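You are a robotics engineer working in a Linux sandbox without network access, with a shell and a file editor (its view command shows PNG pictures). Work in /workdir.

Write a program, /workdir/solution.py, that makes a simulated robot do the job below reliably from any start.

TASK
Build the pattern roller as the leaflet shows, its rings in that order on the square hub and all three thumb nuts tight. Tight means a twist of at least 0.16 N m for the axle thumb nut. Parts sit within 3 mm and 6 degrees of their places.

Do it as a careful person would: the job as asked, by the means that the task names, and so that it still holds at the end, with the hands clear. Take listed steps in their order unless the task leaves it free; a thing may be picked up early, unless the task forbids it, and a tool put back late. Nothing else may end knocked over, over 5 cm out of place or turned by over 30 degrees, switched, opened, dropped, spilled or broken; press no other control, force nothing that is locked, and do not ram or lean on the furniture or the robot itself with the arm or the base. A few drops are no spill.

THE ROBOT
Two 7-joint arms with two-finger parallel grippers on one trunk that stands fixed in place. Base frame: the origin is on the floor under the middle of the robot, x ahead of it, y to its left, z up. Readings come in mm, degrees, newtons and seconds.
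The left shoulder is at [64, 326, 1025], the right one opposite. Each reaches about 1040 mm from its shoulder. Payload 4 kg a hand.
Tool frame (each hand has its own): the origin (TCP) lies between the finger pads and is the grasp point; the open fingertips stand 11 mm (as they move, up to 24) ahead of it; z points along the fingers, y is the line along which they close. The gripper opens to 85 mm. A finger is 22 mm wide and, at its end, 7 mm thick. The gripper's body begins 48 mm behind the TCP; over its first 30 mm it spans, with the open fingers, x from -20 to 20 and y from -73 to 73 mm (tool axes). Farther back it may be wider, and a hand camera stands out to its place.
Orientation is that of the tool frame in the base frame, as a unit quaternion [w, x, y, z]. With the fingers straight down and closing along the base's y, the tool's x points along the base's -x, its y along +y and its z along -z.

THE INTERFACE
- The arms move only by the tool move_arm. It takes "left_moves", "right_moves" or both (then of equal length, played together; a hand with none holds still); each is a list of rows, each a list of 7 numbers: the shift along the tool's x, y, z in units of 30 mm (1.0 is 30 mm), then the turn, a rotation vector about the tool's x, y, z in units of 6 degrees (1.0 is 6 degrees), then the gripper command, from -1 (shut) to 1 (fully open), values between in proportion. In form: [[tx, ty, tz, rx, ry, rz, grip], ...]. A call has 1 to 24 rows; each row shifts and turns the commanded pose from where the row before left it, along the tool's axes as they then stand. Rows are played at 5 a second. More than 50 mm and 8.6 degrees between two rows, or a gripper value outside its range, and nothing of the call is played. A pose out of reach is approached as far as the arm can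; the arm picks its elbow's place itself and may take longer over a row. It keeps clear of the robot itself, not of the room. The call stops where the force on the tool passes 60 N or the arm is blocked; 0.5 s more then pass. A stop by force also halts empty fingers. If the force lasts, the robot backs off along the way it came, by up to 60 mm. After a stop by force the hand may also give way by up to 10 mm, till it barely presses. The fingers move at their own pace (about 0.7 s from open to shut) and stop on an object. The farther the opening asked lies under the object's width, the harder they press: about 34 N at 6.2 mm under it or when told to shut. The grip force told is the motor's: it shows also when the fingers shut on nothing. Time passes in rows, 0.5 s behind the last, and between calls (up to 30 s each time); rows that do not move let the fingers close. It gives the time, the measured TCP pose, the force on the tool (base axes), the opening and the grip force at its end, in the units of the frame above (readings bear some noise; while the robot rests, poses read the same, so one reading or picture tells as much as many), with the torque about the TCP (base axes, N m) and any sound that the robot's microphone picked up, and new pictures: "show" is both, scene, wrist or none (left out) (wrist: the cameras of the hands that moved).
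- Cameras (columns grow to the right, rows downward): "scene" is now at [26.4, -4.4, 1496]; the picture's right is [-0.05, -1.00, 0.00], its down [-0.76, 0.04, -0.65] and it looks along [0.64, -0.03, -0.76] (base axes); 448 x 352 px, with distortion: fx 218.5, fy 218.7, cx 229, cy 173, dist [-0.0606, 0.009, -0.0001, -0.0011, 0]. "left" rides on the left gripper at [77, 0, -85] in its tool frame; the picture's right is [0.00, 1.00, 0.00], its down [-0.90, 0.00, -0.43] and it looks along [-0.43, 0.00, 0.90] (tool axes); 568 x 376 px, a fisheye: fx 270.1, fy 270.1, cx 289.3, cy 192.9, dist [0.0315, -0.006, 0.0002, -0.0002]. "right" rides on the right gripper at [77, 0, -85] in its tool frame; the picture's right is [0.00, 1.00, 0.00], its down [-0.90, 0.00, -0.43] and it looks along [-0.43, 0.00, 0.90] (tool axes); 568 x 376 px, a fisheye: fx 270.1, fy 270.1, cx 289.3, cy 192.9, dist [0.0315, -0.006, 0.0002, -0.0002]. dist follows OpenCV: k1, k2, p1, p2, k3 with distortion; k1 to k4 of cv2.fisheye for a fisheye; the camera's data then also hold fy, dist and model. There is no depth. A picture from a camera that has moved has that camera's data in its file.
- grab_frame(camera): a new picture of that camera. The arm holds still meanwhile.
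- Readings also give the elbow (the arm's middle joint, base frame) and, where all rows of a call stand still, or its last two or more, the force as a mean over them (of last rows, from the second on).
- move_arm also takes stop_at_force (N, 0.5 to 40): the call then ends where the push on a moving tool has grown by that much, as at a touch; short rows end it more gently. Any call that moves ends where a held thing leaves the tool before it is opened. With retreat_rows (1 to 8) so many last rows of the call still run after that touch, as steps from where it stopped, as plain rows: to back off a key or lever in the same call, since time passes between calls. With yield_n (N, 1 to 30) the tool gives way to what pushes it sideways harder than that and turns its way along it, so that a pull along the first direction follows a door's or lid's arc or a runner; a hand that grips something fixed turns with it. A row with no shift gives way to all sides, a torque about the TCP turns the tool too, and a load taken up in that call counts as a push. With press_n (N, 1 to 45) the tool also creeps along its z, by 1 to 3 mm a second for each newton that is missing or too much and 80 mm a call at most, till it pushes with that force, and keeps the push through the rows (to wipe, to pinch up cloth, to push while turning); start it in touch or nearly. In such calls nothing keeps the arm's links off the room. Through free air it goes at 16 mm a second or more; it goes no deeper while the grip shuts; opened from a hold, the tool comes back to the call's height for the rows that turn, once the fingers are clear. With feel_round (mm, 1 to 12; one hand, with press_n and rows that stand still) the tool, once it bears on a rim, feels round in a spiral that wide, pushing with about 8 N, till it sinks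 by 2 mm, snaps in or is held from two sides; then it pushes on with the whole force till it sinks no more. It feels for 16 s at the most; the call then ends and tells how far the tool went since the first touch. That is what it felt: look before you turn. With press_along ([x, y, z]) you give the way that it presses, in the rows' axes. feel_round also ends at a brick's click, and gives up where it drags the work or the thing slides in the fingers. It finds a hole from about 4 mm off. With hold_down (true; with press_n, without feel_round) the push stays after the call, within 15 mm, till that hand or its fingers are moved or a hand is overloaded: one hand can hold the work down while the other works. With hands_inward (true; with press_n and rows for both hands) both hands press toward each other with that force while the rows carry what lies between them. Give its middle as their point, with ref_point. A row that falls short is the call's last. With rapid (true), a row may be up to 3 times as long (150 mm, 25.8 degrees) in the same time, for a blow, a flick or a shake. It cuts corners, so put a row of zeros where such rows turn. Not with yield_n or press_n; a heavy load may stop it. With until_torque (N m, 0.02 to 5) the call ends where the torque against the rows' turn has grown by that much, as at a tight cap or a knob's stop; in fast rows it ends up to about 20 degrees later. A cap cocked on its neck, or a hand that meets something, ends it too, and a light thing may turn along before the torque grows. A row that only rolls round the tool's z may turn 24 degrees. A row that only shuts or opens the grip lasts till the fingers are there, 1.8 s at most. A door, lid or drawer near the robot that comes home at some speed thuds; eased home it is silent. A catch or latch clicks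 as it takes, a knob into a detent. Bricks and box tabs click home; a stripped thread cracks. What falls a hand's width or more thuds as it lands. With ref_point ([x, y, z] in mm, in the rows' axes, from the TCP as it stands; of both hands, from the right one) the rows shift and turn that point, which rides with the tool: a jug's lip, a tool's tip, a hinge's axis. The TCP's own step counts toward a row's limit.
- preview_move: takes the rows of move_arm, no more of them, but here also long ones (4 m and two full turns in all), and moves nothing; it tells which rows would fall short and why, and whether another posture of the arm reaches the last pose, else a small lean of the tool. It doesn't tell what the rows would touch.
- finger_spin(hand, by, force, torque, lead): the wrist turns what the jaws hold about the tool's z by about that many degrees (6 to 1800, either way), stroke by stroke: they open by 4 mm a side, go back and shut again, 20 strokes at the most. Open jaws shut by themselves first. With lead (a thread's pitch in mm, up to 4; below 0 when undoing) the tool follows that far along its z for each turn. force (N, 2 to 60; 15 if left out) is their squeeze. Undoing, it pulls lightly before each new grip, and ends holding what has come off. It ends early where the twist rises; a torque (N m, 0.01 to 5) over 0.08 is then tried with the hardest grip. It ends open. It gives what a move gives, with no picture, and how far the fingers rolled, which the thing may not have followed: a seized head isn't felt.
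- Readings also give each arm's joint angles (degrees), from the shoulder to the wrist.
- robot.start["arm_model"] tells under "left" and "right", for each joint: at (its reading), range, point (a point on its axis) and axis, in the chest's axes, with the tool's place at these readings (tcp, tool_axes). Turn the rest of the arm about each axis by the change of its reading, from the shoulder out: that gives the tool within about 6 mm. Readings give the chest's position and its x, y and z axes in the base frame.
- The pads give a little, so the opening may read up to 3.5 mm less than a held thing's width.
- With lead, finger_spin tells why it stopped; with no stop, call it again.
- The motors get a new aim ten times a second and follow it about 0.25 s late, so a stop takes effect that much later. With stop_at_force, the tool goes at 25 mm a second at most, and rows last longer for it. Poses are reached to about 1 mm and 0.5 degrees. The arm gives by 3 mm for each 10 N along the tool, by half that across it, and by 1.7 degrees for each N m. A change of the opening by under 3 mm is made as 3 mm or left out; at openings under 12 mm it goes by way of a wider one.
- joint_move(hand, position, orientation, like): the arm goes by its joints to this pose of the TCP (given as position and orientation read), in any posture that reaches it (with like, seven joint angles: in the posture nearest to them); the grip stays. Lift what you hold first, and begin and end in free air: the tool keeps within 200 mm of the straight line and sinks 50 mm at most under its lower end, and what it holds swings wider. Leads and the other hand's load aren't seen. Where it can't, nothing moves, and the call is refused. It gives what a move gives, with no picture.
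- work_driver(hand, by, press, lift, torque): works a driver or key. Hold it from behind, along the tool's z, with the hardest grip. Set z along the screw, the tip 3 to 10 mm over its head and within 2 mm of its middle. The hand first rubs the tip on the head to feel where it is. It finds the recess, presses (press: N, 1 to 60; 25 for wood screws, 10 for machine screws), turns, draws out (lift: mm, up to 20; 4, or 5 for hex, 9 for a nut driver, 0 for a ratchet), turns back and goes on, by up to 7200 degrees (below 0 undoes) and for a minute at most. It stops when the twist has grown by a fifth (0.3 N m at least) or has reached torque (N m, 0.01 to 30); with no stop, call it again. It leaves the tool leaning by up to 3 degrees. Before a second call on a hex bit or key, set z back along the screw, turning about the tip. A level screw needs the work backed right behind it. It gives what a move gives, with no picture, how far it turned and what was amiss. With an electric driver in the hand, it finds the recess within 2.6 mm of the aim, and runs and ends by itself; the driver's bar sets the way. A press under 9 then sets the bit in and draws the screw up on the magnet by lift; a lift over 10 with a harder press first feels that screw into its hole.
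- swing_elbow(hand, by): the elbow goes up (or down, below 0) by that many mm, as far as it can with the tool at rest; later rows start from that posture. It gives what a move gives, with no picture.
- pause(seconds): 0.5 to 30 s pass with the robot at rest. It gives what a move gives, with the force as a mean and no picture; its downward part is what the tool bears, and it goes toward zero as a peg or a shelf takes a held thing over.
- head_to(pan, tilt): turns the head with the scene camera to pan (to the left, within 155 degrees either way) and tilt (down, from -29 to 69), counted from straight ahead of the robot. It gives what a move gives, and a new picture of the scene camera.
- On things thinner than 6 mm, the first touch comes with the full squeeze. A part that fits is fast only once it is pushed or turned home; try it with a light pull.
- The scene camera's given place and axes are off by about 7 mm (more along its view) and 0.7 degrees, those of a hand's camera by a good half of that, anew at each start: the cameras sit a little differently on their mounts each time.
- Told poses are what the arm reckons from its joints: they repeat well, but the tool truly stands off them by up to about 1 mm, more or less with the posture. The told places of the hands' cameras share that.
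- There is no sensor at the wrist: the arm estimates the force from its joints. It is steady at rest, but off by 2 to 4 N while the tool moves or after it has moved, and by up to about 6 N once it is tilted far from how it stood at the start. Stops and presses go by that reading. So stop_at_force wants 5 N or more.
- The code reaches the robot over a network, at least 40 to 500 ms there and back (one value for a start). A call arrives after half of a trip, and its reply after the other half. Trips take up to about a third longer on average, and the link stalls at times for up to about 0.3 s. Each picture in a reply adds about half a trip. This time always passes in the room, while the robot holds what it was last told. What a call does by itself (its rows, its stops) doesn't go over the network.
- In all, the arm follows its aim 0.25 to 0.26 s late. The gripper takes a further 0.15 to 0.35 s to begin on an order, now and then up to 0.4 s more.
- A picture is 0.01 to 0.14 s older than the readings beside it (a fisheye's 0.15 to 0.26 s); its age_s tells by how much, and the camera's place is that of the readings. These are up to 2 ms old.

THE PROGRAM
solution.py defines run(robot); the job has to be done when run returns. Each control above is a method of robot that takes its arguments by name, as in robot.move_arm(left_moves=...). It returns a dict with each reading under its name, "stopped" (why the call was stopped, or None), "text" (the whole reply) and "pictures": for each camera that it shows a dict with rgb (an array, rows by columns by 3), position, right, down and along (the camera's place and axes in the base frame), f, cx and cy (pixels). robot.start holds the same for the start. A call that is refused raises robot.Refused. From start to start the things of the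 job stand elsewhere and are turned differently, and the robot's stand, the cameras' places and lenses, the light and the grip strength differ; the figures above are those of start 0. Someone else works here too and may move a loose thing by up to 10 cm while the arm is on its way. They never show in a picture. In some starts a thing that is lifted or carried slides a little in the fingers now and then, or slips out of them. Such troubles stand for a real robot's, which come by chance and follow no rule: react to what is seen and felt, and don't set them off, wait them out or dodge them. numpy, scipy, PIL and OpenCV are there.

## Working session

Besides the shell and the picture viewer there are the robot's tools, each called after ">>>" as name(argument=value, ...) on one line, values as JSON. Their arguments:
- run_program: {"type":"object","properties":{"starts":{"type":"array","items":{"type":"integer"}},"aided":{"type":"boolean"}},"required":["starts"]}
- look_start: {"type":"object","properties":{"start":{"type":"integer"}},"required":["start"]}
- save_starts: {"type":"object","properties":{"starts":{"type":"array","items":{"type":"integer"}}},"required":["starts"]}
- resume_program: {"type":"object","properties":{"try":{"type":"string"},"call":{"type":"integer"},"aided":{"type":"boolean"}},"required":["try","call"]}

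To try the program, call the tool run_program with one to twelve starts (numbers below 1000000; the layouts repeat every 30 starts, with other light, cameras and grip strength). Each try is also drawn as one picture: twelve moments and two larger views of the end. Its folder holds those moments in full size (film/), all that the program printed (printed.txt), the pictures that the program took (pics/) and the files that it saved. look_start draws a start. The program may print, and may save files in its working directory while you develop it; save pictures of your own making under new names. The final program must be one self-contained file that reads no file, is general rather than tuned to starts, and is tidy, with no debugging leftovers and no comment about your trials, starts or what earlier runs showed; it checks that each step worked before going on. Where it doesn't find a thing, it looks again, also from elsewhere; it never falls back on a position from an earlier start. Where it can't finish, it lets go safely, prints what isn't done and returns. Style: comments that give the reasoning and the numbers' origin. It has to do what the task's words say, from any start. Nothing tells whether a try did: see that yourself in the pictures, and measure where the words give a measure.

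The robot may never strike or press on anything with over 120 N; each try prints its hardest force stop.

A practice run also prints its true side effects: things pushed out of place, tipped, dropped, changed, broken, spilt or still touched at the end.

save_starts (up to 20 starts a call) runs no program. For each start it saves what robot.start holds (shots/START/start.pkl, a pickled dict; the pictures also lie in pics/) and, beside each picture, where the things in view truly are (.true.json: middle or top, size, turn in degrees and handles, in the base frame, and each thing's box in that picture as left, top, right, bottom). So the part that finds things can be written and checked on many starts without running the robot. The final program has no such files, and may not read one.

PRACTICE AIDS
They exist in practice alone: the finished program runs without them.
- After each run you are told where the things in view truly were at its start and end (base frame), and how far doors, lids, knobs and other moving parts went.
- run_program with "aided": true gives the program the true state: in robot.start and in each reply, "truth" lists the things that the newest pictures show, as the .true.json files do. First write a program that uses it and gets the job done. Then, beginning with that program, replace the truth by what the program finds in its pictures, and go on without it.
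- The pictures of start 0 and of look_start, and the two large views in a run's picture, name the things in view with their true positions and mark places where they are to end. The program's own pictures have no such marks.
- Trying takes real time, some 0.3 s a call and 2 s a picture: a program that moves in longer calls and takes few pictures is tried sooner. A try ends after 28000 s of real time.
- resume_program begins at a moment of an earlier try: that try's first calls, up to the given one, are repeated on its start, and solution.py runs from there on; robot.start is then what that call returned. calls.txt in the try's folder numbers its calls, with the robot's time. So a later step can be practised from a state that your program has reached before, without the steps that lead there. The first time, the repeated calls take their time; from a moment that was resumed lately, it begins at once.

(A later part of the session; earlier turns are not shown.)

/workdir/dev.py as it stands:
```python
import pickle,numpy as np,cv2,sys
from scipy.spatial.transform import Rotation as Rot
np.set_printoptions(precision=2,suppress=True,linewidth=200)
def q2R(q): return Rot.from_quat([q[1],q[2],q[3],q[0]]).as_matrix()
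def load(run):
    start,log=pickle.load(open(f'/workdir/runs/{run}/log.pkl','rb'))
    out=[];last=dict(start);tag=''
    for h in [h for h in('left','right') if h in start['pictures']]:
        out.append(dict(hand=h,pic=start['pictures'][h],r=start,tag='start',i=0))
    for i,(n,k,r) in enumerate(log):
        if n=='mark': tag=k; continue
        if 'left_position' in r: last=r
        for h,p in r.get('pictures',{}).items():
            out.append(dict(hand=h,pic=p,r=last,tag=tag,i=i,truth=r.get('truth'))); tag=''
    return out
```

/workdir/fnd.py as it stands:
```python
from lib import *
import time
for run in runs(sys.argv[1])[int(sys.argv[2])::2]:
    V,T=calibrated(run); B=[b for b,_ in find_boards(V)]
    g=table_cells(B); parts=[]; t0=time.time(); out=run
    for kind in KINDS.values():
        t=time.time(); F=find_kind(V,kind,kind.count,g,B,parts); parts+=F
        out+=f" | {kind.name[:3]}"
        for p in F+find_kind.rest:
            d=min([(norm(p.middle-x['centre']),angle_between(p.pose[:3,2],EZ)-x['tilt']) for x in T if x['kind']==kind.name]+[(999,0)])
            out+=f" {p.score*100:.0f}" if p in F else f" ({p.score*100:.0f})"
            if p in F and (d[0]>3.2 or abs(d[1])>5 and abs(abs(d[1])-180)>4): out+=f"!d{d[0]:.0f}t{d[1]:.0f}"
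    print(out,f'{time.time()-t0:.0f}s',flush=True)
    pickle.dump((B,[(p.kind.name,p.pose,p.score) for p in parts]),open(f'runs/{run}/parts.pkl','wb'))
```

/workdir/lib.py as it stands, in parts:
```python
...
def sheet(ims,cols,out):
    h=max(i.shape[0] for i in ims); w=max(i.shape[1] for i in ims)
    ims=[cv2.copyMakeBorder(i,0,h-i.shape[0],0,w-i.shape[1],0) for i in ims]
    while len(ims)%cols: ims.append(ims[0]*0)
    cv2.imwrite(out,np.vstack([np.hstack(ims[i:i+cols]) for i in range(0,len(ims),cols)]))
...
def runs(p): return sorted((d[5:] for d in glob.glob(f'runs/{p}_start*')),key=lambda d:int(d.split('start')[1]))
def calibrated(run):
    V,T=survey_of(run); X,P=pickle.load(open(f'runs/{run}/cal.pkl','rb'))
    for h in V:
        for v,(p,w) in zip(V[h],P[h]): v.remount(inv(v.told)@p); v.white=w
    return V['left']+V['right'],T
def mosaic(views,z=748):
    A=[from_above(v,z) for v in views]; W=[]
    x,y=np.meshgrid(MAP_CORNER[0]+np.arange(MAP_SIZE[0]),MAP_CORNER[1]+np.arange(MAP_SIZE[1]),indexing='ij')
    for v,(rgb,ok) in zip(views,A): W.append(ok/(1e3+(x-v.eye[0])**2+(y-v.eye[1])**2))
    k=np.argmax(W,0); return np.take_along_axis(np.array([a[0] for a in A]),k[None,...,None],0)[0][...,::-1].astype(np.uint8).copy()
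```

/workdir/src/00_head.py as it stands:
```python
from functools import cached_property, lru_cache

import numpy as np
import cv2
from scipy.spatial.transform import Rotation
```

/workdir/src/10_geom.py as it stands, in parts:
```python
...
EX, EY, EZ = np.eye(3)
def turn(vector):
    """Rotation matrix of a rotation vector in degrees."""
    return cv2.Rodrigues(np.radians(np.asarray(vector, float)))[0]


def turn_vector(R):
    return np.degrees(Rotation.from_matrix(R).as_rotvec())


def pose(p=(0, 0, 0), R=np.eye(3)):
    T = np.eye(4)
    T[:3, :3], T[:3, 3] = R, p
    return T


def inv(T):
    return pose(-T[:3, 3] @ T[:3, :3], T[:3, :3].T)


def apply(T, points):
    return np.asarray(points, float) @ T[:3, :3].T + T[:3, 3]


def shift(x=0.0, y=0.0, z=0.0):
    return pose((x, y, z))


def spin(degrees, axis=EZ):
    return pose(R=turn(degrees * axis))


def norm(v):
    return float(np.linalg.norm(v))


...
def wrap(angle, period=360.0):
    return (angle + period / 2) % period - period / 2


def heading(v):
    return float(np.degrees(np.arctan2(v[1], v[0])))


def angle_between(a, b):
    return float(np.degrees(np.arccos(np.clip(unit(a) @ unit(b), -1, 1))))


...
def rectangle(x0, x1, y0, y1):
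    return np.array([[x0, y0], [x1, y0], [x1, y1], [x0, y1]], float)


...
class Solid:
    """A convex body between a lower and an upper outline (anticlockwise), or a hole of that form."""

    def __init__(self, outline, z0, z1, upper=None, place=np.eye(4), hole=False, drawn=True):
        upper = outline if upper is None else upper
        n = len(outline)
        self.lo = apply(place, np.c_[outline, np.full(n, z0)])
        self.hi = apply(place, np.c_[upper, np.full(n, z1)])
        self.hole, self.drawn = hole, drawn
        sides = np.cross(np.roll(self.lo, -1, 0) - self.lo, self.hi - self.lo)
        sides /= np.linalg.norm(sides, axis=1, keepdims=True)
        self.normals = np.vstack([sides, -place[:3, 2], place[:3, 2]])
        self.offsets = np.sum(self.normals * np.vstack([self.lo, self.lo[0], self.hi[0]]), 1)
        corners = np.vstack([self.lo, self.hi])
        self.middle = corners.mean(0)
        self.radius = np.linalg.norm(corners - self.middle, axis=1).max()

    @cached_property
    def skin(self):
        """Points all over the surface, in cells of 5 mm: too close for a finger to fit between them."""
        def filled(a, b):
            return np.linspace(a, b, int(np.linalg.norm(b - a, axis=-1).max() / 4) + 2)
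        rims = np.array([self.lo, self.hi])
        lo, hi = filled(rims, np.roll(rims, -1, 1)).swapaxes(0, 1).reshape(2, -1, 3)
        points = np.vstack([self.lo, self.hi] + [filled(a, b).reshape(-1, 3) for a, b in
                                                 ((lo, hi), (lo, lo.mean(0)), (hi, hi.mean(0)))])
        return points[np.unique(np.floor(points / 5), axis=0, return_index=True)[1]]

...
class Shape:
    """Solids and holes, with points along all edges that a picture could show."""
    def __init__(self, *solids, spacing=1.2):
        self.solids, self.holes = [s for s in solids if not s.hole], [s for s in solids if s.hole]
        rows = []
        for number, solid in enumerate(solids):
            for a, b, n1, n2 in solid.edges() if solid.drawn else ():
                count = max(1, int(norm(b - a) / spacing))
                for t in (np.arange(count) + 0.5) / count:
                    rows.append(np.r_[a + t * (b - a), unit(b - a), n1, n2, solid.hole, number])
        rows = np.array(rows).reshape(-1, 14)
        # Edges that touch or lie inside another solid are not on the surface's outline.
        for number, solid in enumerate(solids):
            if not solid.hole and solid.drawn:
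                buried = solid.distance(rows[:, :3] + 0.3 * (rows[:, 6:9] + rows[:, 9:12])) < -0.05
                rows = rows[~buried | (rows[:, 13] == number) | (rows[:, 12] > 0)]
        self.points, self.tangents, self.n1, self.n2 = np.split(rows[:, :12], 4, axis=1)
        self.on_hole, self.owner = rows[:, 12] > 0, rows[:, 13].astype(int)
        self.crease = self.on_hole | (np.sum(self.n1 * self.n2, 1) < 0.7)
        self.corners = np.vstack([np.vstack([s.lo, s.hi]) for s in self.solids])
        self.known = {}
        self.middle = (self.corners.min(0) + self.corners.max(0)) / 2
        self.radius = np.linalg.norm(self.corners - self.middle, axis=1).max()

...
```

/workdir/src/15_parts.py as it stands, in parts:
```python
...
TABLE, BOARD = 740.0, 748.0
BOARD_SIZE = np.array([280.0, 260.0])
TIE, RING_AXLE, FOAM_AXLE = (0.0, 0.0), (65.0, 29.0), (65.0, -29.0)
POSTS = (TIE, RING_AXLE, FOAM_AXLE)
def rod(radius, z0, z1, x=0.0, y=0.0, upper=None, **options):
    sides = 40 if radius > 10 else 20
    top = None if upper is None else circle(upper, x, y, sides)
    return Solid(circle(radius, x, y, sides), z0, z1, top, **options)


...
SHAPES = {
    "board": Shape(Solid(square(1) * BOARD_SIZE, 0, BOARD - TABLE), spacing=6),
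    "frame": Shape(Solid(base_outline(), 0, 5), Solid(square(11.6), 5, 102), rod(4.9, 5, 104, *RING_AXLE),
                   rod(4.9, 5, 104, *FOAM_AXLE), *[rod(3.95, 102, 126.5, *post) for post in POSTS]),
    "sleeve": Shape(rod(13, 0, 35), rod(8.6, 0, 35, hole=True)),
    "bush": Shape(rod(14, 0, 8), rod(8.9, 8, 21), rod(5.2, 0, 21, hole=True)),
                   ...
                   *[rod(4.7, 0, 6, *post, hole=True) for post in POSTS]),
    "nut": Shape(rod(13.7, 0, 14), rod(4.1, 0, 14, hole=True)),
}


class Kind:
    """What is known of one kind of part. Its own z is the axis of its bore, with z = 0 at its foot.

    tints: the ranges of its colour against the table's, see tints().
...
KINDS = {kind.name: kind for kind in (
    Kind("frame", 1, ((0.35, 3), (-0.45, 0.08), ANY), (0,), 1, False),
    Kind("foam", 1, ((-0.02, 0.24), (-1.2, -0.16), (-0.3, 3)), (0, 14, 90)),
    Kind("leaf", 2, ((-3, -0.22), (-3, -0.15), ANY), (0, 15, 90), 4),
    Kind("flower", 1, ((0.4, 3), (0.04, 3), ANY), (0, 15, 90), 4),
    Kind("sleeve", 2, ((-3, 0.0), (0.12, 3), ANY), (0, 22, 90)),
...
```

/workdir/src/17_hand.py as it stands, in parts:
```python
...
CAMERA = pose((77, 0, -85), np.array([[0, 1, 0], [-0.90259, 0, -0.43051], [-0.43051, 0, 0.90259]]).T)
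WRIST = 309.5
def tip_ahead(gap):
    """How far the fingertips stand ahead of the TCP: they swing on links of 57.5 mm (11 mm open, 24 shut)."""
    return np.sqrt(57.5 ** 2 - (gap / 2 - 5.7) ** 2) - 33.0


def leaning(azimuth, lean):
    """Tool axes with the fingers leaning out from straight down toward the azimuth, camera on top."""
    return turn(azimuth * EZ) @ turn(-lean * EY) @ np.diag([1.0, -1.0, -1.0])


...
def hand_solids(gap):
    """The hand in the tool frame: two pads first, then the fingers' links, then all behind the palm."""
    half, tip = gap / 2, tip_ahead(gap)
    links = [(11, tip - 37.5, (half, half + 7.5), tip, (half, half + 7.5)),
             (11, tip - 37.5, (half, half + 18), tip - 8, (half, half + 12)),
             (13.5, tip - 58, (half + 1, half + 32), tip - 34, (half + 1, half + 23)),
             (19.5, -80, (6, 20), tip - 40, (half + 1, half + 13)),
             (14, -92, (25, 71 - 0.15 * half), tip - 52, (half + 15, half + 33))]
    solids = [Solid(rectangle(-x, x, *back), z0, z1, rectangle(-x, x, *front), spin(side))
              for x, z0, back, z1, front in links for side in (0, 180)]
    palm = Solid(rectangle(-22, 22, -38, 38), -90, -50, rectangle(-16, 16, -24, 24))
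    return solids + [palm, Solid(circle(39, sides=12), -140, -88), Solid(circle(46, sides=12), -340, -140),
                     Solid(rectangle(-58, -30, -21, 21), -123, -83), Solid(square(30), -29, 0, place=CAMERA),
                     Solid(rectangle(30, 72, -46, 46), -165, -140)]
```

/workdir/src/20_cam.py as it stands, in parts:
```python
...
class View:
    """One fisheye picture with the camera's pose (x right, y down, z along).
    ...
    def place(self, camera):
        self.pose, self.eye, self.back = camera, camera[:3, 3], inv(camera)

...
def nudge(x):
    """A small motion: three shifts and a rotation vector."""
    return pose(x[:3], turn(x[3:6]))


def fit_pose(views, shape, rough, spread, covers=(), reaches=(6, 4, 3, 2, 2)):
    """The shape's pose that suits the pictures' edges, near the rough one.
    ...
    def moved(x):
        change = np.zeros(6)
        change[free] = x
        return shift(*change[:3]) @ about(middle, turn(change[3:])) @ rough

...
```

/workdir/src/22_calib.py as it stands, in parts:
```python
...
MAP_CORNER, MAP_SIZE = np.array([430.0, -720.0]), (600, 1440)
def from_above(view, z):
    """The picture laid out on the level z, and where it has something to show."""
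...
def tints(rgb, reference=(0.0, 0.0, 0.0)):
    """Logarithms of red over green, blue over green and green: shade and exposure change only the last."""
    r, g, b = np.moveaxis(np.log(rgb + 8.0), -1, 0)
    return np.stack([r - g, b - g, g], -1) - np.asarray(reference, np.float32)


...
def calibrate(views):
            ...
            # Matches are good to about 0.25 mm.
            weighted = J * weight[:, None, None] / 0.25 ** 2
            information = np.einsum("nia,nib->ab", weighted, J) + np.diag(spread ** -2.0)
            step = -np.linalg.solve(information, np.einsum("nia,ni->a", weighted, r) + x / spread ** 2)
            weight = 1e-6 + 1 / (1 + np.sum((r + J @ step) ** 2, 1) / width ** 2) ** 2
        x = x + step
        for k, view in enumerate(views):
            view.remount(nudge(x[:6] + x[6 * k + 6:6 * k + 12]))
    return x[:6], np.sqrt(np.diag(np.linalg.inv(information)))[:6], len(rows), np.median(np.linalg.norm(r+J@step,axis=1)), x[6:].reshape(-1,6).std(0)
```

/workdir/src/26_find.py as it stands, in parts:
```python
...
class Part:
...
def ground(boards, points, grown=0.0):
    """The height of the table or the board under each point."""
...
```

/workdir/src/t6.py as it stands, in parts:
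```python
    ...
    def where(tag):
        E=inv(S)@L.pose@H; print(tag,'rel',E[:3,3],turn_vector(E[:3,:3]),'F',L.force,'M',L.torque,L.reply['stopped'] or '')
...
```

View /workdir/v/s.png

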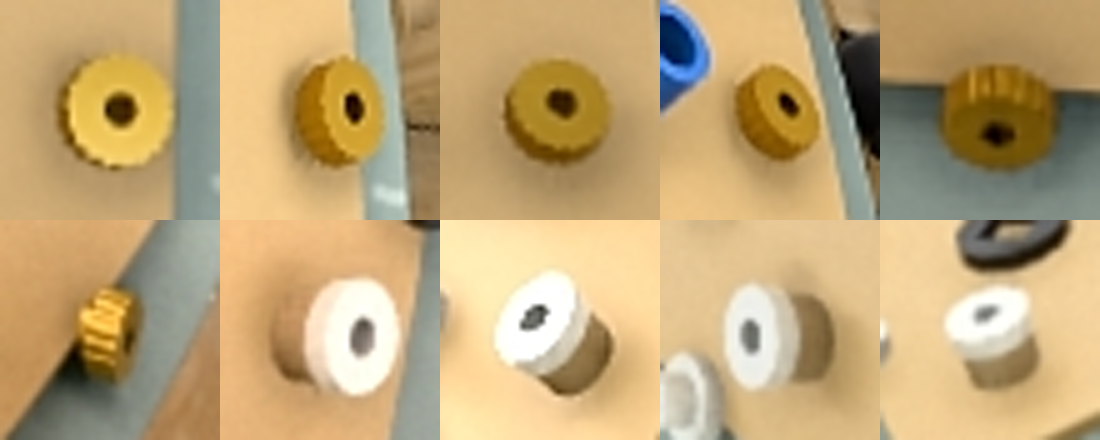

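```bash
cd /workdir
python3 - <<'E'
s=open('src/10_geom.py').read()
s=s.replace('''        upper = outline if upper is None else upper
        n = len(outline)
''','''        upper = outline if upper is None else upper
        self.form, self.place, n = (outline, z0, z1, upper), place, len(outline)
''')
s=s.replace('''    @cached_property
    def skin(self):
        """Points all over''','''    def moved(self, motion):
        return Solid(*self.form, motion @ self.place)

    @cached_property
    def skin(self):
        """Points all over''')
s=s.replace("hole=False, drawn=True","hole=False").replace("self.hole, self.drawn = hole, drawn","self.hole = hole").replace(" if solid.drawn else ()","").replace(" and solid.drawn","")
s=s.replace('''        corners = np.vstack([self.lo, self.hi])
        self.middle = corners.mean(0)
        self.radius = np.linalg.norm(corners - self.middle, axis=1).max()
''','''        self.corners = np.vstack([self.lo, self.hi])
        self.middle = self.corners.mean(0)
''').replace("np.vstack([np.vstack([s.lo, s.hi]) for s in self.solids])","np.vstack([solid.corners for solid in self.solids])")
open('src/10_geom.py','w').write(s)
s=open('src/15_parts.py').read()
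s=s.replace('''    "nut": Shape(rod(13.7, 0, 14), rod(4.1, 0, 14, hole=True)),
}
''','''    "nut": Shape(rod(13.7, 0, 14), rod(4.1, 0, 14, hole=True)),
}
# What is fixed on the left and the right board: two pegs and a cup; two pegs and two rails.
FIXTURES = (Shape(rod(7.5, 8, 21, 96, 88.5), rod(4.5, 8, 21, 100, 5), rod(12.5, 8, 23, -95, -85)),
            Shape(rod(7.2, 8, 21, -40, 95), rod(7.2, 8, 21, -40, 30), Solid(rectangle(25, 37, 34, 86), 8, 16),
                  Solid(rectangle(96, 108, 7, 113), 8, 16)))
''')
open('src/15_parts.py','w').write(s)
s=open('src/22_calib.py').read()
a=s.index("    return x[:6], np.sqrt"); s=s[:a]+"    return nudge(x[:6])\n"
open('src/22_calib.py','w').write(s)
E
cat > src/30_arm.py <<'E'


# ---------------------------------------------------------------- the arms

class Trouble(Exception):
    """A step did not work out; the text tells how."""


# Elbow up and wrist joints in mid-range, with the hand leaning out and its camera on top.
POSTURE = [0, 30, -10, 100, 10, 25, 0]
# Whatever travels stays above this height: the frame's threads, the tallest things there, end at 867.
CLEAR = 882.0


def camera_at(place, azimuth, lean):
    """The tool's pose that puts its camera at this place."""
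    return pose(place, leaning(azimuth, lean) @ CAMERA[:3, :3]) @ inv(CAMERA)


def at_height(tool, z):
    return shift(z=z - tool[2, 3]) @ tool


class Arm:
    """One arm. Each move counts from the last reading, so errors do not add up."""

    def __init__(self, robot, name):
        self.robot, self.name = robot, name
        self.side = 1 if name == "left" else -1
        self.shoulder = np.array([64.0, 326.0 * self.side, 1025.0])
        self.home = camera_at((570, 330 * self.side, 1080), 0, 30)
        self.mount, self.white = np.eye(4), None
        self.opening = 85.0
        self.load, self.in_hand = None, np.eye(4)
        self.read(robot.start)

    def read(self, reply):
        w, x, y, z = reply[self.name + "_orientation"]
        self.pose = pose(reply[self.name + "_position"], Rotation.from_quat([x, y, z, w]).as_matrix())
        self.force = np.array(reply[self.name + "_ft_force"], float)
        self.torque = np.array(reply[self.name + "_ft_torque"], float)
        self.gap = reply[self.name + "_finger_gap"]
        self.joints = np.array(reply[self.name + "_joint angles"], float)
        self.reply = reply

    def rows_through(self, poses, step, swing_step):
        rows, here = [], self.pose
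        for there in poses:
            travel = there[:3, 3] - here[:3, 3]
            swing = turn_vector(here[:3, :3].T @ there[:3, :3])
            count = max(1, int(np.ceil(max(norm(travel) / step, norm(swing) / swing_step) - 1e-6)))
            for k in range(count):
                axes = here[:3, :3] @ turn(swing * k / count)
                rows.append([*(travel @ axes / count / 30), *(swing / count / 6), self.opening / 42.5 - 1])
            here = there
        return np.array(rows).tolist()

    def can(self, *poses):
        """Whether the arm gets through these poses without changing its posture."""
        rows = self.rows_through(poses, 400.0, 60.0)
        return "fall short" not in self.robot.preview_move(**{self.name + "_moves": rows})["text"]

    def move(self, *poses, step=40.0, picture=False, **options):
        """Goes through the poses in straight lines; tells whether it did so without a stop."""
        # The fisheye's picture is a quarter of a second old, so the hand first rests for two rows.
        rows = self.rows_through(poses + poses[-1:] * 2 * picture, step, 8.0)
        while rows:
            part, rows = rows[:24], rows[24:]
            if picture and not rows:
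                options["show"] = "wrist"
            self.read(self.robot.move_arm(**{self.name + "_moves": part}, **options))
            if self.reply["stopped"]:
                return False
        return True

    def go(self, *poses, **options):
        """A move through free air, which must arrive."""
        if not self.move(*poses, **options):
            raise Trouble(f"the {self.name} arm was stopped: {self.reply['stopped']}")
        error = inv(poses[-1]) @ self.pose
        if norm(error[:3, 3]) > 5 or norm(turn_vector(error[:3, :3])) > 3:
            raise Trouble(f"the {self.name} arm fell short")

    def jump(self, goal):
        """Goes by the joints, which unwinds the wrist."""
        x, y, z, w = Rotation.from_matrix(goal[:3, :3]).as_quat().tolist()
        self.read(self.robot.joint_move(hand=self.name, position=goal[:3, 3].tolist(), orientation=[w, x, y, z],
                                        like=POSTURE))

    def open_to(self, opening):
        self.opening = float(np.clip(opening, 0, 85))
        self.move(self.pose)

    def view(self):
        reply = self.reply if self.name in self.reply.get("pictures", {}) else self.robot.grab_frame(camera=self.name)
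        view = View(reply["pictures"][self.name], self.gap, self.mount)
        view.white = self.white
        return view

    def level(self, *poses):
        """The height of the TCP at which hand and load stay above CLEAR while they turn through these poses."""
        points = [solid.corners for solid in hand_solids(0)]
        if self.load:
            points.append(apply(self.in_hand, self.load.kind.shape.corners))
        turns = [a[:3, :3] @ turn(k / 6 * turn_vector(a[:3, :3].T @ b[:3, :3]))
                 for a, b in zip(poses, poses[1:]) for k in range(7)]
        return CLEAR - min((np.vstack(points) @ R[2]).min() for R in turns)

    def rise(self):
        level = self.level(self.pose, self.pose)
        if self.pose[2, 3] < level - 3:
            self.go(at_height(self.pose, level))

    def travel(self, goal, then=(), **options):
        """Up, across and down to the goal, in a posture from which the poses after it can be reached too."""
        for attempt in range(3):
            via = [self.home] if attempt == 1 else []
            level = self.level(self.pose, *via, goal)
            route = [at_height(p, max(level, p[2, 3])) for p in (self.pose, *via, goal)] + [goal]
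            if self.can(*route, *then):
                return self.go(*route, **options)
            if attempt == 1:
                self.park()
                self.jump(pose(self.home[:3, 3] + 60 * EZ, goal[:3, :3]))
        raise Trouble(f"the {self.name} arm can't reach there")

    def park(self):
        """Goes home, out of the other arm's way, and unwinds the wrist if it has wound up."""
        self.rise()
        home = at_height(self.home, max(self.home[2, 3], self.level(self.pose, self.home)))
        if not self.can(home):
            self.move(pose(home[:3, 3] + 60 * EZ, self.pose[:3, :3]))
        elif self.move(home) and np.abs(self.joints[[4, 6]]).max() < 75:
            return
        self.jump(home)

    def strain(self, tools):
        """How awkward tool poses are for this arm; infinite where it can't hold them, there or at CLEAR above."""
        tcp, along = tools[..., :3, 3], tools[..., :3, 2]
        wrist = tcp - WRIST * along - self.shoulder
        flat = np.linalg.norm(wrist[..., :2], axis=-1)
        near, far = np.hypot(flat, wrist[..., 2]), np.hypot(flat, wrist[..., 2] + CLEAR + 25 - tcp[..., 2])
        # The hand's roll from the pose with the camera on the far side; the last joint gives 175 degrees.
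        side, out = tools[..., :2, 1], tcp[..., :2] - self.shoulder[:2]
        roll = np.abs(wrap(np.degrees(np.arctan2(side[..., 1], side[..., 0]) - np.arctan2(out[..., 1], out[..., 0])) + 90))
        cost = (roll / 100) ** 2 + (np.maximum(far - 650, 0) / 60) ** 2 + (np.maximum(380 - near, 0) / 80) ** 2
        # Stretched, the arm measures 733 mm from shoulder to wrist; folded, 245.
        return np.where((far < 712) & (near > 300) & (roll < 140) & (along[..., 2] < -0.3), cost, np.inf)
E
cat > src/34_grips.py <<'E'


# ---------------------------------------------------------------- choosing a grip

# The fingers come down on a part, and let go of it, this much wider than it is.
PLAY = 11


@lru_cache(None)
def hand_faces(gap):
    """All faces of the hand in one table. Only the pads are known to the millimetre: the rest is grown."""
    solids = hand_solids(gap)
    grown = [0, 0] + [1] * 8 + [3] * (len(solids) - 10)
    return (np.vstack([s.normals for s in solids]).T, np.concatenate([s.offsets + g for s, g in zip(solids, grown)]),
            np.cumsum([0] + [len(s.normals) for s in solids[:-1]]), np.vstack([s.corners for s in solids]),
            np.concatenate([[g] * len(s.corners) for s, g in zip(solids, grown)]))


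def clearance(tool, width, points, boards=()):
    """How near the hand, open or round a thing of this width, comes to the points; 0 if it meets the ground."""
    local = apply(inv(tool), points)
    local = local[(np.abs(local - [20, 0, -160]) < [95, 88, 195]).all(1)]
    nearest = 10.0
    for gap in (round(width) + 3, round(width) + PLAY):
        normals, offsets, firsts, corners, grown = hand_faces(gap)
        corners = apply(tool, corners)
        if boards and (corners[:, 2] - 2 * grown - ground(boards, corners, 1.5)).min() < 1.2:
            return 0.0
        nearest = np.maximum.reduceat(local @ normals - offsets, firsts, axis=1).min(initial=nearest)
    return nearest


ALL_ROUND, SQUARELY = range(0, 360, 15), range(0, 360, 90)
# Where a part may be held: width, foot and top of the faces, the hand's azimuths, place along x, best lean.
# At a lean of 35 to 40 degrees the camera looks along the bore and the posts pass in front of the palm.
HOLDS = {
    # The frame's weight hangs to one side of its square post: the pads bear that only if they close that way.
    "frame": [(11.6, 60, 100, (90, 270), 0, 25)],
    "sleeve": [(26, 0, 35, ALL_ROUND, 0, 35)],
    "bush": [(17.8, 8, 21, ALL_ROUND, 0, 35), (28, 0, 8, ALL_ROUND, 0, 35)],
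    "hub": [(20, 40, 100, SQUARELY, 0, 35)],
    "leaf": [(57, 0, 24, ALL_ROUND, 0, 35)],
    "flower": [(57, 0, 28, ALL_ROUND, 0, 35)],
    "spacer": [(44, 0, 8, ALL_ROUND, 0, 35)],
    "foam": [(55, 4, 80, ALL_ROUND, 0, 35)],
    "handle": [(26, 0, 30, (0, 180), 0, 35), (29, 5, 25, (0, 180), 70, 12)],
    "plate": [(28, -2, 6, (0, 180), 33, 0)],
    "nut": [(27.4, 0, 14, ALL_ROUND, 0, 0)],
}


@lru_cache(None)
def grips(name):
    """The ways to hold a kind of part, from either end: tool poses in its frame, widths and costs."""
    found = []
    for width, z0, z1, azimuths, x, best_lean in HOLDS[name]:
        for lean in (0, 12, 24, 35, 45, 55, 64, 71):
            sine, cosine = np.sin(np.radians(lean)) + 1e-6, np.cos(np.radians(lean))
            # The part's axis enters the pad at its tip; the more the hand leans, the nearer to its low corner.
            entry = np.array([-9.5 * min(1, lean / 24), 0, tip_ahead(width) - max(0, lean - 45) / 4])
            for height in np.linspace(z0 + 2.2, z0 + 0.7 * (z1 - z0), 2 if z1 - z0 < 15 else 5):
                contact = min((11 - entry[0]) / sine, 37.5 / cosine, z1 - height)
                cost = 2 * max(0, 1 - contact / min(16, z1 - z0 - 2.2)) + ((lean - best_lean) / 30) ** 2 + 0.1 * lean / 71
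                for end in (np.eye(4), shift(z=z0 + z1 if z0 >= 0 else z1) @ spin(180, EX)):
                    tool = shift(z=height) @ pose(R=leaning(0, lean)) @ shift(*-entry)
                    tools = [shift(x) @ end @ spin(azimuth) @ tool for azimuth in azimuths]
                    if azimuths is not ALL_ROUND:
                        tools = [t for t in tools if clearance(t, width, SHAPES[name].skin) > 1]
                    elif clearance(tools[0], width, SHAPES[name].skin) <= 1:
                        tools = []
                    found += [(t, width, cost) for t in tools]
    return [np.array(column) for column in zip(*found)]


class Plan:
    """Which arm takes a part, how, and in which of the allowed poses it leaves it."""

    def __init__(self, arm, grip, width, goal, cost):
        self.arm, self.grip, self.width, self.goal, self.cost = arm, grip, width, goal, cost


def best_plan(bench, arms, part, goals, allowed=None):
    """The easiest grip that has room both where the part lies and at one of the goals (pose, cost); or None."""
    tools, widths, costs = grips(part.kind.name)
    if allowed:
        costs = np.where(allowed(tools), costs, np.inf)
    places, extra = (np.array(column) for column in zip(*goals))
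    points, known, best = bench.obstacles(part), {}, Plan(None, None, None, None, 12.0)

    def crowding(tool, width):
        key = (width, *np.round(tool[:3, 1:].ravel() * np.tile([50, 50, 2], 3)))
        if key not in known:
            room = clearance(tool, width, points, bench.boards)
            known[key] = np.inf if room < 1 else 2 * (max(0.0, 8 - room) / 7) ** 2
        return known[key]

    for arm in arms:
        taking, leaving = part.pose @ tools, places[:, None] @ tools
        totals = costs + arm.strain(taking) + arm.strain(leaving) + extra[:, None]
        for goal, k in zip(*np.unravel_index(np.argsort(totals, axis=None), totals.shape)):
            if totals[goal, k] >= best.cost:
                break
            cost = totals[goal, k] + crowding(taking[k], widths[k])
            if cost < best.cost:
                cost += crowding(leaving[goal, k], widths[k])
            if cost < best.cost:
                best = Plan(arm, tools[k], widths[k], places[goal], cost)
    return best if best.arm else None
E
cat > src/32_bench.py <<'E'


# ---------------------------------------------------------------- what is known of the bench

# Camera places, azimuths and leans of the left hand for a look over its half of the table; the right one mirrors them.
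SURVEY = (((600, 470, 1030), 15, 35), ((740, 400, 1030), 0, 40), ((760, 200, 1030), -20, 35),
          ((660, 40, 1030), -45, 35), ((520, 120, 1020), -10, 50), ((560, 260, 1020), -55, 55),
          ((570, 330, 1080), 0, 30))


class Bench:
    """The boards, the loose parts, and the frame with what has been fitted to it."""

    def __init__(self):
        self.boards, self.loose, self.frame = [], [], None
        self.fitted = []

    def parts(self):
        return self.loose + [self.frame] + [Part(part.kind, self.frame.pose @ part.pose) for part in self.fitted]

    def obstacles(self, but):
        """Points on everything that a hand could meet, but this part."""
        points = [part.skin for part in self.parts() if part is not but]
        for board, fixtures in zip(self.boards, FIXTURES):
            points += [apply(board, fixtures.skin), apply(board, SHAPES["board"].points)]
        # The leaflet stands 45 mm or more behind the boards, from the left one's inner edge to the right, leaning back.
        x, y, _ = (self.boards[0][:3, 3] + self.boards[1][:3, 3]) / 2
        across, up = np.meshgrid(np.arange(-340, 140, 12.0), np.arange(0, 330, 12.0))
        points.append(np.dstack([x + 175 + 0.2 * up, y + across, TABLE + up]).reshape(-1, 3))
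        return np.vstack(points)
E
cat > leaf.py <<'E'
from lib import *
ims=[]
for r in runs('010'):
    V,T=calibrated(r); B,P=pickle.load(open(f'runs/{r}/parts.pkl','rb'))
    m=mosaic(V,740); x,y,_=(B[0][:3,3]+B[1][:3,3])/2
    p=lambda a,b:(int(b-MAP_CORNER[1]),int(a-MAP_CORNER[0]))
    cv2.line(m,p(x+175,y-340),p(x+175,y+140),(0,0,255),2)
    ims.append(cv2.resize(m[::-1,::-1][:,100:-100],None,fx=.33,fy=.33,interpolation=cv2.INTER_AREA))
sheet(ims,3,'v/s.png')
E
rm -f v/s.png; OMP_NUM_THREADS=1 python3 leaf.py
```

```text
(no output)
```

View /workdir/v/s.png

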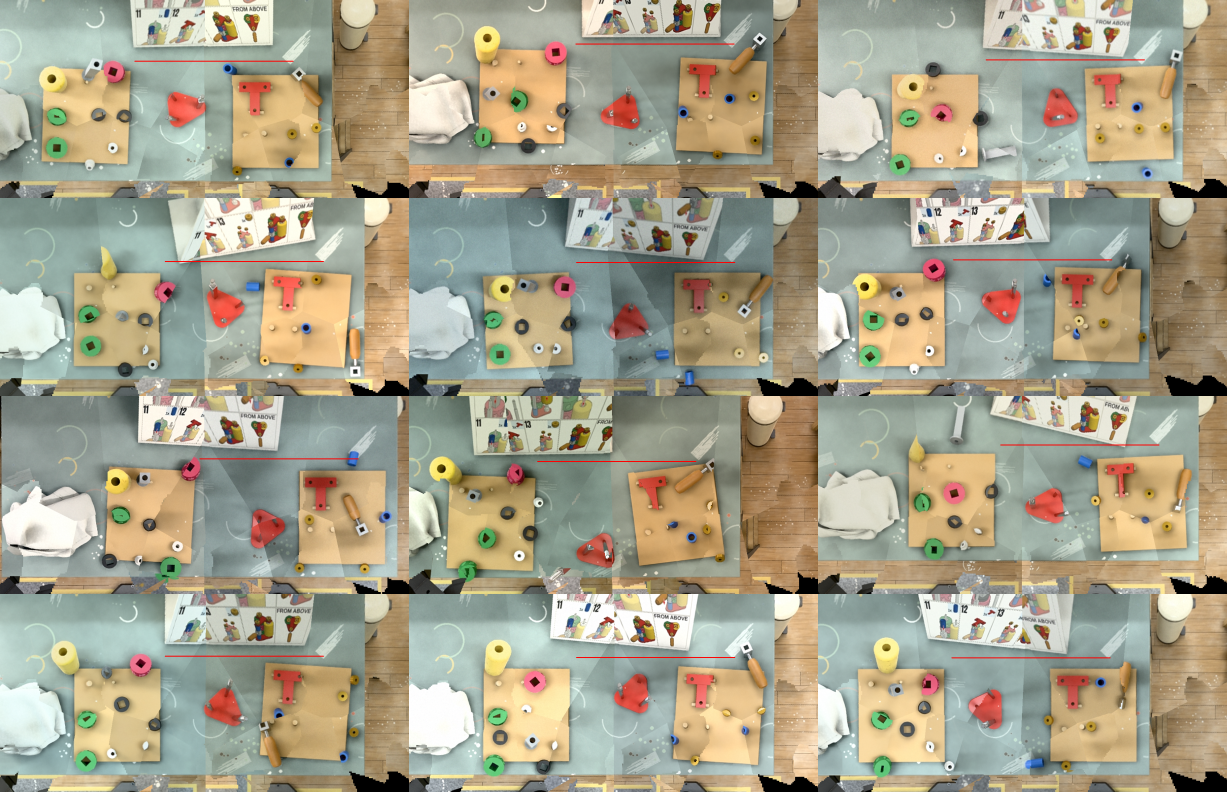

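```bash
cd /workdir && cat > src/24_boards.py <<'E'


def share_map(views, z, test):
    """In cells of 4 mm on the level z: the share of the pictures whose tint there passes the test."""
    passed, count = np.zeros((2, *MAP_SIZE), np.float32)
    for view in views:
        rgb, valid = from_above(view, z)
        passed += valid & test(*np.moveaxis(tints(rgb, view.white), -1, 0))
        count += valid
    return cv2.resize(passed / np.maximum(count, 1), None, fx=0.25, fy=0.25, interpolation=cv2.INTER_AREA)


def best_outline(shares, outside, region):
    """Pose and score of an outline that has the colour just within it and not just outside.

    outside(points) is the distance from the outline; region(x, y) tells where its origin may be.
    """
    cells = np.dstack(np.meshgrid(np.arange(-240, 241, 4.0), np.arange(-240, 241, 4.0), indexing="ij"))
    x, y = np.meshgrid(*(c + 4 * np.arange(n) + 1.5 for c, n in zip(MAP_CORNER, shares.shape)), indexing="ij")
    found = []
    for yaw in range(-24, 25, 2):
        distance = outside(cells @ turn(yaw * EZ)[:2, :2])
        within, without = (distance < 0) & (distance > -40), (distance > 0) & (distance < 16)
        score = region(x, y) * cv2.filter2D(shares, -1, within / within.sum() - without / without.sum(),
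                                            borderType=cv2.BORDER_CONSTANT)
        best = score.argmax()
        found.append((pose([x.flat[best], y.flat[best], TABLE], turn(yaw * EZ)), score.flat[best]))
    return max(found, key=lambda entry: entry[1])


def find_boards(views):
    """Poses of the two tan boards, the left one first."""
    tan = share_map(views, BOARD, lambda red, blue, _: (red - blue > 0.27) & (red > 0.1) & (blue < -0.14))
    boards = []
    for side in (1, -1):
        rough, score = best_outline(tan, lambda p: (np.abs(p) - BOARD_SIZE / 2).max(-1), lambda x, y: y * side > 0)
        if score < 0.3:
            raise Trouble("a board wasn't found")
        boards.append(fit_pose(views, SHAPES["board"], rough, (5, 5, 0, 0, 0, 3)))
    return boards


def find_leaflet(views, boards):
    """The middle of the leaflet's foot, which stands behind the boards and hides the table from there on."""
    covered = share_map(views, TABLE, lambda red, blue, light: (light > 0.2) | (np.hypot(red, blue) > 0.13))
    middle = (boards[0][:3, 3] + boards[1][:3, 3]) / 2
    return best_outline(covered, lambda p: np.where(p[..., 0] > 40, np.inf, np.maximum(-p[..., 0], np.abs(p[..., 1]) - 205)),
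                        lambda x, y: (x > middle[0] + 170) & (np.abs(y - middle[1]) < 300))[0]
E
python3 - <<'E'
s=open('src/30_arm.py').read()
t='''class Trouble(Exception):
    """A step did not work out; the text tells how."""


'''
s=s.replace(t,''); open('src/30_arm.py','w').write(s)
open('src/00_head.py','a').write('\n\n'+t.rstrip()+'\n')
s=open('src/32_bench.py').read()
a=s.index("        # The leaflet stands 45")
s=s[:a]+'''        # The leaflet is 410 mm wide and leans back.
        across, up = np.meshgrid(np.arange(-216, 217, 12.0), np.arange(0, 330, 12.0))
        points.append(apply(self.leaflet, np.dstack([0.2 * up - 5, across, up]).reshape(-1, 3)))
        return np.vstack(points)
'''
s=s.replace("self.boards, self.loose, self.frame = [], [], None\n        self.fitted = []","self.boards, self.leaflet, self.frame = [], None, None\n        self.loose, self.fitted = [], []")
open('src/32_bench.py','w').write(s)
s=open('leaf.py').read()
s=s.replace("cv2.line(m,p(x+175,y-340),p(x+175,y+140),(0,0,255),2)","Lf=find_leaflet(V,B); pickle.dump(Lf,open(f'runs/{r}/leaf.pkl','wb')); cv2.line(m,p(*apply(Lf,[0,-205,0])[:2]),p(*apply(Lf,[0,205,0])[:2]),(0,0,255),3)").replace("[:,100:-100]","[:300,100:-100]")
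open('leaf.py','w').write(s)
E
sed -i 's/B=\[b for b,_ in find_boards(V)\]/B=find_boards(V)/' fnd.py
rm -f v/s.png; OMP_NUM_THREADS=1 python3 leaf.py
```

```text
(no output)
```

View /workdir/v/s.png

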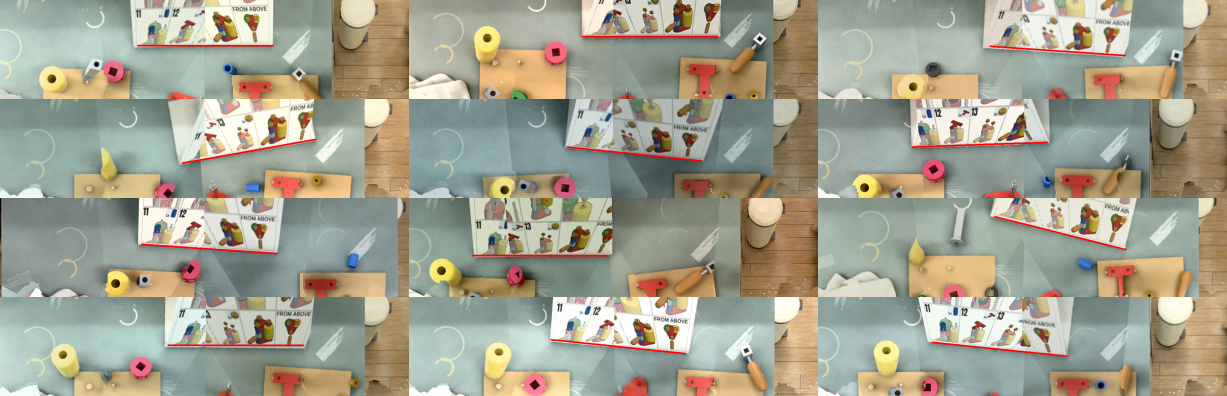

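```bash
cd /workdir && cat > src/36_steps.py <<'E'


# ---------------------------------------------------------------- the leaflet's steps

THREAD_TOP = 127.0


class Step:
    """One part on one post. seat is the height of its lower face on the frame when it is home.

    gates are the heights at which that face has to find its way over something: the thread's tip,
    the shoulder below it, the hub's top, a bush's neck or a neighbour.
    """

    def __init__(self, name, post, seat, gates, upside_down=False):
        self.kind, self.post, self.seat, self.upside_down = KINDS[name], post, seat, upside_down
        self.gates = (THREAD_TOP, *gates)

    def __str__(self):
        return f"{self.kind.name} on the {('tie post', 'ring axle', 'foam axle')[POSTS.index(self.post)]} at {self.seat} mm"

    def seats(self):
        """All poses on the frame that count as home. Square parts keep square with the frame."""
        kind = self.kind
        over = shift(z=kind.height) @ spin(180, EX)
        ends = [np.eye(4), over] if kind.flips else [over] if self.upside_down else [np.eye(4)]
        yaws = {"handle": [180], "plate": [0]}.get(kind.name, SQUARELY if kind.fold else ALL_ROUND)
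        return [shift(*self.post, self.seat) @ spin(yaw) @ end for yaw in yaws for end in ends]


STEPS = (
    Step("sleeve", TIE, 5, [102]), Step("bush", FOAM_AXLE, 5, [104]), Step("hub", RING_AXLE, 5, [104]),
    Step("leaf", RING_AXLE, 9, [105]), Step("spacer", RING_AXLE, 33, [105]), Step("flower", RING_AXLE, 41, [105]),
    Step("spacer", RING_AXLE, 69, [105]), Step("leaf", RING_AXLE, 77, [105]),
    Step("foam", FOAM_AXLE, 13, [101, 26]), Step("bush", FOAM_AXLE, 84, [104, 97], upside_down=True),
    Step("handle", TIE, 40, [102]), Step("sleeve", TIE, 70, [102]), Step("plate", TIE, 105, []),
    *[Step("nut", post, 111, []) for post in POSTS])
E
cat > pl.py <<'E'
from lib import *
import time
class Rb: pass
def bench_of(r):
    b=Bench(); b.boards,P=pickle.load(open(f'runs/{r}/parts.pkl','rb')); b.leaflet=pickle.load(open(f'runs/{r}/leaf.pkl','rb'))
    b.loose=[Part(KINDS[n],p,s) for n,p,s in P]; b.frame=b.loose.pop(0)
    rb=Rb(); rb.start=pickle.load(open(f'runs/{r}/log.pkl','rb'))[0]
    return b,[Arm(rb,'left'),Arm(rb,'right')]
def desc(T): return f"az{heading(np.cross(EZ,T[:3,1])):.0f}/l{angle_between(T[:3,2],-EZ):.0f}"
if __name__=='__main__':
  for hd in map(int,sys.argv[1].split(',')):
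    for r in runs('010')[int(sys.argv[2]):int(sys.argv[3])]:
        b,A=bench_of(r); mid=(b.boards[0][:3,3]+b.boards[1][:3,3])/2
        b.frame.pose=pose([630,mid[1],740],turn(hd*EZ))@shift(-43); out=f'{hd} {r[9:]}: '; t=time.time()
        for st in STEPS:
            goals=[(b.frame.pose@s,0) for s in st.seats()]
            al=(lambda T:np.abs(T[:,2,2])>.999) if st.kind.name=='nut' else None
            C=[(best_plan(b,A,p,goals,al),p) for p in b.loose if p.kind is st.kind]
            pl,p=min(C,key=lambda c:c[0].cost if c[0] else 99)
            out+=f"{st.kind.name[:3]} "+(f"{pl.arm.name[0]}{pl.cost:.1f} {desc(pl.goal@pl.grip) if len(sys.argv)>4 else ''}" if pl else "--")+'|'
            b.loose.remove(p); b.fitted.append(Part(st.kind,st.seats()[0]))
        print(out,f'{time.time()-t:.0f}s',flush=True)
E
export OMP_NUM_THREADS=1; (python3 pl.py 0,45,90,135 0 2 v > a.txt 2>&1 & python3 pl.py 180,-135,-90,-45 0 2 v > b.txt 2>&1; wait); cat a.txt b.txt
```

```text
Traceback (most recent call last):
  File "/workdir/pl.py", line 18, in <module>
    C=[(best_plan(b,A,p,goals,al),p) for p in b.loose if p.kind is st.kind]
        ~~~~~~~~~^^^^^^^^^^^^^^^^
  File "34_grips", line 84, in best_plan
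ValueError: not enough values to unpack (expected 3, got 0)
Traceback (most recent call last):
  File "/workdir/pl.py", line 18, in <module>
    C=[(best_plan(b,A,p,goals,al),p) for p in b.loose if p.kind is st.kind]
        ~~~~~~~~~^^^^^^^^^^^^^^^^
  File "34_grips", line 84, in best_plan
ValueError: not enough values to unpack (expected 3, got 0)
```

```bash
cd /workdir && sed -i 's/(11, tip - 37.5, (half, half + 18), tip - 8, (half, half + 12))/(11, tip - 37.5, (half + 3, half + 18), tip - 8, (half + 3, half + 12))/' src/17_hand.py
export OMP_NUM_THREADS=1; (python3 pl.py 0,45,90,135 0 2 v > a.txt 2>&1 & python3 pl.py 180,-135,-90,-45 0 2 v > b.txt 2>&1; wait); cat a.txt b.txt
```

```text
0 1: sle l0.2 az-0/l45|bus r0.4 az60/l35|hub l0.2 az-0/l35|lea l0.7 az-75/l45|spa l1.9 az-90/l35|flo l0.3 az-75/l35|spa l1.7 az-45/l35|lea l0.3 az-60/l35|foa l1.2 az-75/l12|bus r2.2 az45/l35|han r0.3 az-0/l35|sle r0.1 az15/l35|pla r0.9 az0/l12|nut l1.4 az-30/l0|nut --|nut --| 4s
0 2: sle r0.2 az15/l45|bus r0.4 az60/l35|hub l0.4 az0/l35|lea l0.5 az-75/l45|spa l2.1 az-90/l35|flo l0.5 az-90/l35|spa r1.5 az45/l24|lea l0.2 az-60/l35|foa l1.6 az-75/l24|bus l2.1 az-45/l35|han r1.0 az-0/l45|sle r0.1 az15/l35|pla r1.0 az0/l24|nut r1.3 az30/l0|nut --|nut --| 3s
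45 1: sle r0.2 az45/l45|bus r0.8 az90/l45|hub l0.2 az-45/l35|lea l0.4 az-30/l45|spa l1.5 az-45/l35|flo l0.1 az-30/l35|spa l1.7 az-15/l24|lea l0.1 az-15/l35|foa l0.9 az-30/l12|bus r2.2 az45/l35|han r0.2 az45/l35|sle l0.1 az-30/l35|pla r0.8 az45/l12|nut l1.4 az-30/l0|nut --|nut --| 2s
45 2: sle r0.2 az30/l45|bus r0.9 az90/l45|hub l0.3 az-45/l35|lea l0.3 az-30/l45|spa l1.7 az-45/l35|flo l0.1 az-45/l35|spa r1.9 az90/l24|lea l0.1 az-30/l35|foa l1.4 az-30/l24|bus l2.2 az-45/l35|han r0.9 az45/l45|sle r0.1 az30/l35|pla r0.9 az45/l24|nut r1.3 az30/l0|nut --|nut --| 2s
90 1: sle r0.2 az15/l45|bus l1.4 az-90/l45|hub l0.2 az-0/l35|lea l0.4 az-60/l45|spa l1.5 az-45/l35|flo l0.1 az-0/l35|spa l1.5 az-0/l35|lea l0.2 az-45/l35|foa l1.0 az15/l12|bus r2.1 az45/l35|han r0.5 az90/l35|sle l0.1 az-15/l35|pla r1.2 az90/l24|nut l1.5 az-30/l0|nut r2.2 az45/l0|nut --| 2s
90 2: sle r0.2 az15/l45|bus l0.8 az-90/l35|hub l0.4 az-0/l35|lea l0.3 az-45/l45|spa r1.5 az-0/l35|flo l0.1 az-30/l35|spa l1.7 az-45/l24|lea l0.2 az-0/l35|foa l1.6 az15/l24|bus r2.1 az45/l35|han r1.3 az90/l45|sle r0.1 az15/l35|pla r1.3 az90/l24|nut r1.3 az30/l0|nut --|nut --| 2s
135 1: sle r0.3 az60/l45|bus l1.0 az-45/l45|hub l0.2 az-45/l35|lea l0.3 az-15/l45|spa l1.5 az-0/l35|flo l0.1 az-15/l35|spa l1.2 az-45/l35|lea l0.1 az-15/l35|foa l0.9 az-105/l45|bus r2.3 az-0/l35|han --|sle l0.1 az-30/l35|pla --|nut l1.8 az-30/l0|nut r1.7 az30/l0|nut --| 2s
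135 2: sle r0.3 az60/l45|bus l0.5 az-45/l35|hub l0.3 az-45/l35|lea l0.3 az-15/l45|spa r1.4 az45/l35|flo l0.3 az15/l35|spa r1.6 az-0/l24|lea l0.1 az-15/l35|foa l0.8 az-105/l45|bus r2.1 az45/l35|han --|sle r0.1 az30/l35|pla r2.7 az135/l12|nut r1.6 az30/l0|nut --|nut --| 2s
180 1: sle r1.0 az90/l55|bus r0.6 az-0/l45|hub l0.2 az-0/l35|lea l0.6 az30/l45|spa l1.9 az45/l35|flo l0.4 az30/l35|spa l1.3 az-0/l35|lea l0.3 az-60/l24|foa l0.3 az-60/l45|bus r2.1 az45/l35|han --|sle l0.1 az-15/l35|pla --|nut l1.8 az-30/l0|nut r1.6 az30/l0|nut --| 4s
180 2: sle r1.1 az90/l55|bus l0.3 az-45/l35|hub l0.4 az-0/l35|lea l0.7 az30/l45|spa r1.4 az-0/l45|flo l0.8 az15/l45|spa r1.5 az45/l24|lea l0.3 az-60/l24|foa l0.3 az-75/l35|bus r2.1 az45/l35|han --|sle r0.1 az15/l35|pla --|nut r2.2 az30/l0|nut --|nut --| 3s
-135 1: sle l0.4 az-60/l45|bus r0.4 az30/l45|hub l0.2 az-45/l35|lea r1.3 az90/l55|spa r2.4 az45/l45|flo l1.4 az60/l45|spa l1.6 az-0/l24|lea l0.2 az-15/l24|foa l0.1 az-30/l35|bus r2.2 az45/l35|han --|sle r0.1 az45/l35|pla --|nut l1.5 az-15/l0|nut r2.0 az30/l0|nut r1.8 az30/l0| 3s
-135 2: sle l0.4 az-60/l45|bus r0.4 az0/l35|hub l0.3 az-45/l35|lea r1.1 az90/l55|spa r1.3 az45/l45|flo r1.1 az75/l55|spa r1.6 az0/l24|lea l0.2 az-15/l24|foa l0.1 az-30/l35|bus l2.2 az-45/l35|han --|sle r0.1 az30/l35|pla --|nut r2.2 az30/l0|nut --|nut --| 4s
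-90 1: sle l0.2 az-15/l45|bus r0.3 az45/l35|hub l0.2 az-0/l35|lea r4.0 az90/l64|spa r3.5 az90/l35|flo l1.5 az-15/l24|spa l1.6 az-45/l24|lea l0.4 az-30/l24|foa l0.1 az-15/l35|bus r2.1 az45/l35|han --|sle r0.1 az30/l35|pla l2.8 az-90/l35|nut l1.4 az-15/l0|nut --|nut r1.6 az30/l0| 5s
-90 2: sle l0.3 az-15/l45|bus l0.3 az-30/l35|hub l0.4 az0/l35|lea r1.7 az105/l55|spa r2.2 az90/l45|flo r1.9 az105/l55|spa l1.5 az-45/l24|lea l0.4 az-30/l24|foa l0.1 az-15/l35|bus r2.1 az45/l35|han --|sle r0.1 az30/l35|pla r3.3 az-90/l12|nut r1.7 az30/l0|nut --|nut --| 4s
-45 1: sle r0.2 az30/l45|bus r0.3 az15/l35|hub l0.2 az-45/l35|lea l1.8 az-105/l55|spa l3.0 az-105/l45|flo l1.6 az-105/l55|spa l1.6 az-45/l35|lea l0.4 az0/l24|foa l0.4 az30/l35|bus r2.2 az0/l35|han r1.7 az-45/l35|sle l0.1 az-30/l35|pla r2.3 az-45/l24|nut l1.4 az-30/l0|nut --|nut r1.8 az30/l0| 4s
-45 2: sle r0.2 az30/l45|bus r0.3 az15/l35|hub l0.3 az-45/l35|lea l1.6 az-105/l55|spa l3.0 az-105/l45|flo l1.7 az-105/l55|spa r1.6 az0/l24|lea l0.5 az0/l24|foa l0.5 az30/l35|bus r2.2 az45/l35|han r1.5 az-45/l45|sle r0.1 az30/l35|pla r1.5 az-45/l24|nut r1.3 az30/l0|nut --|nut --| 3s
```

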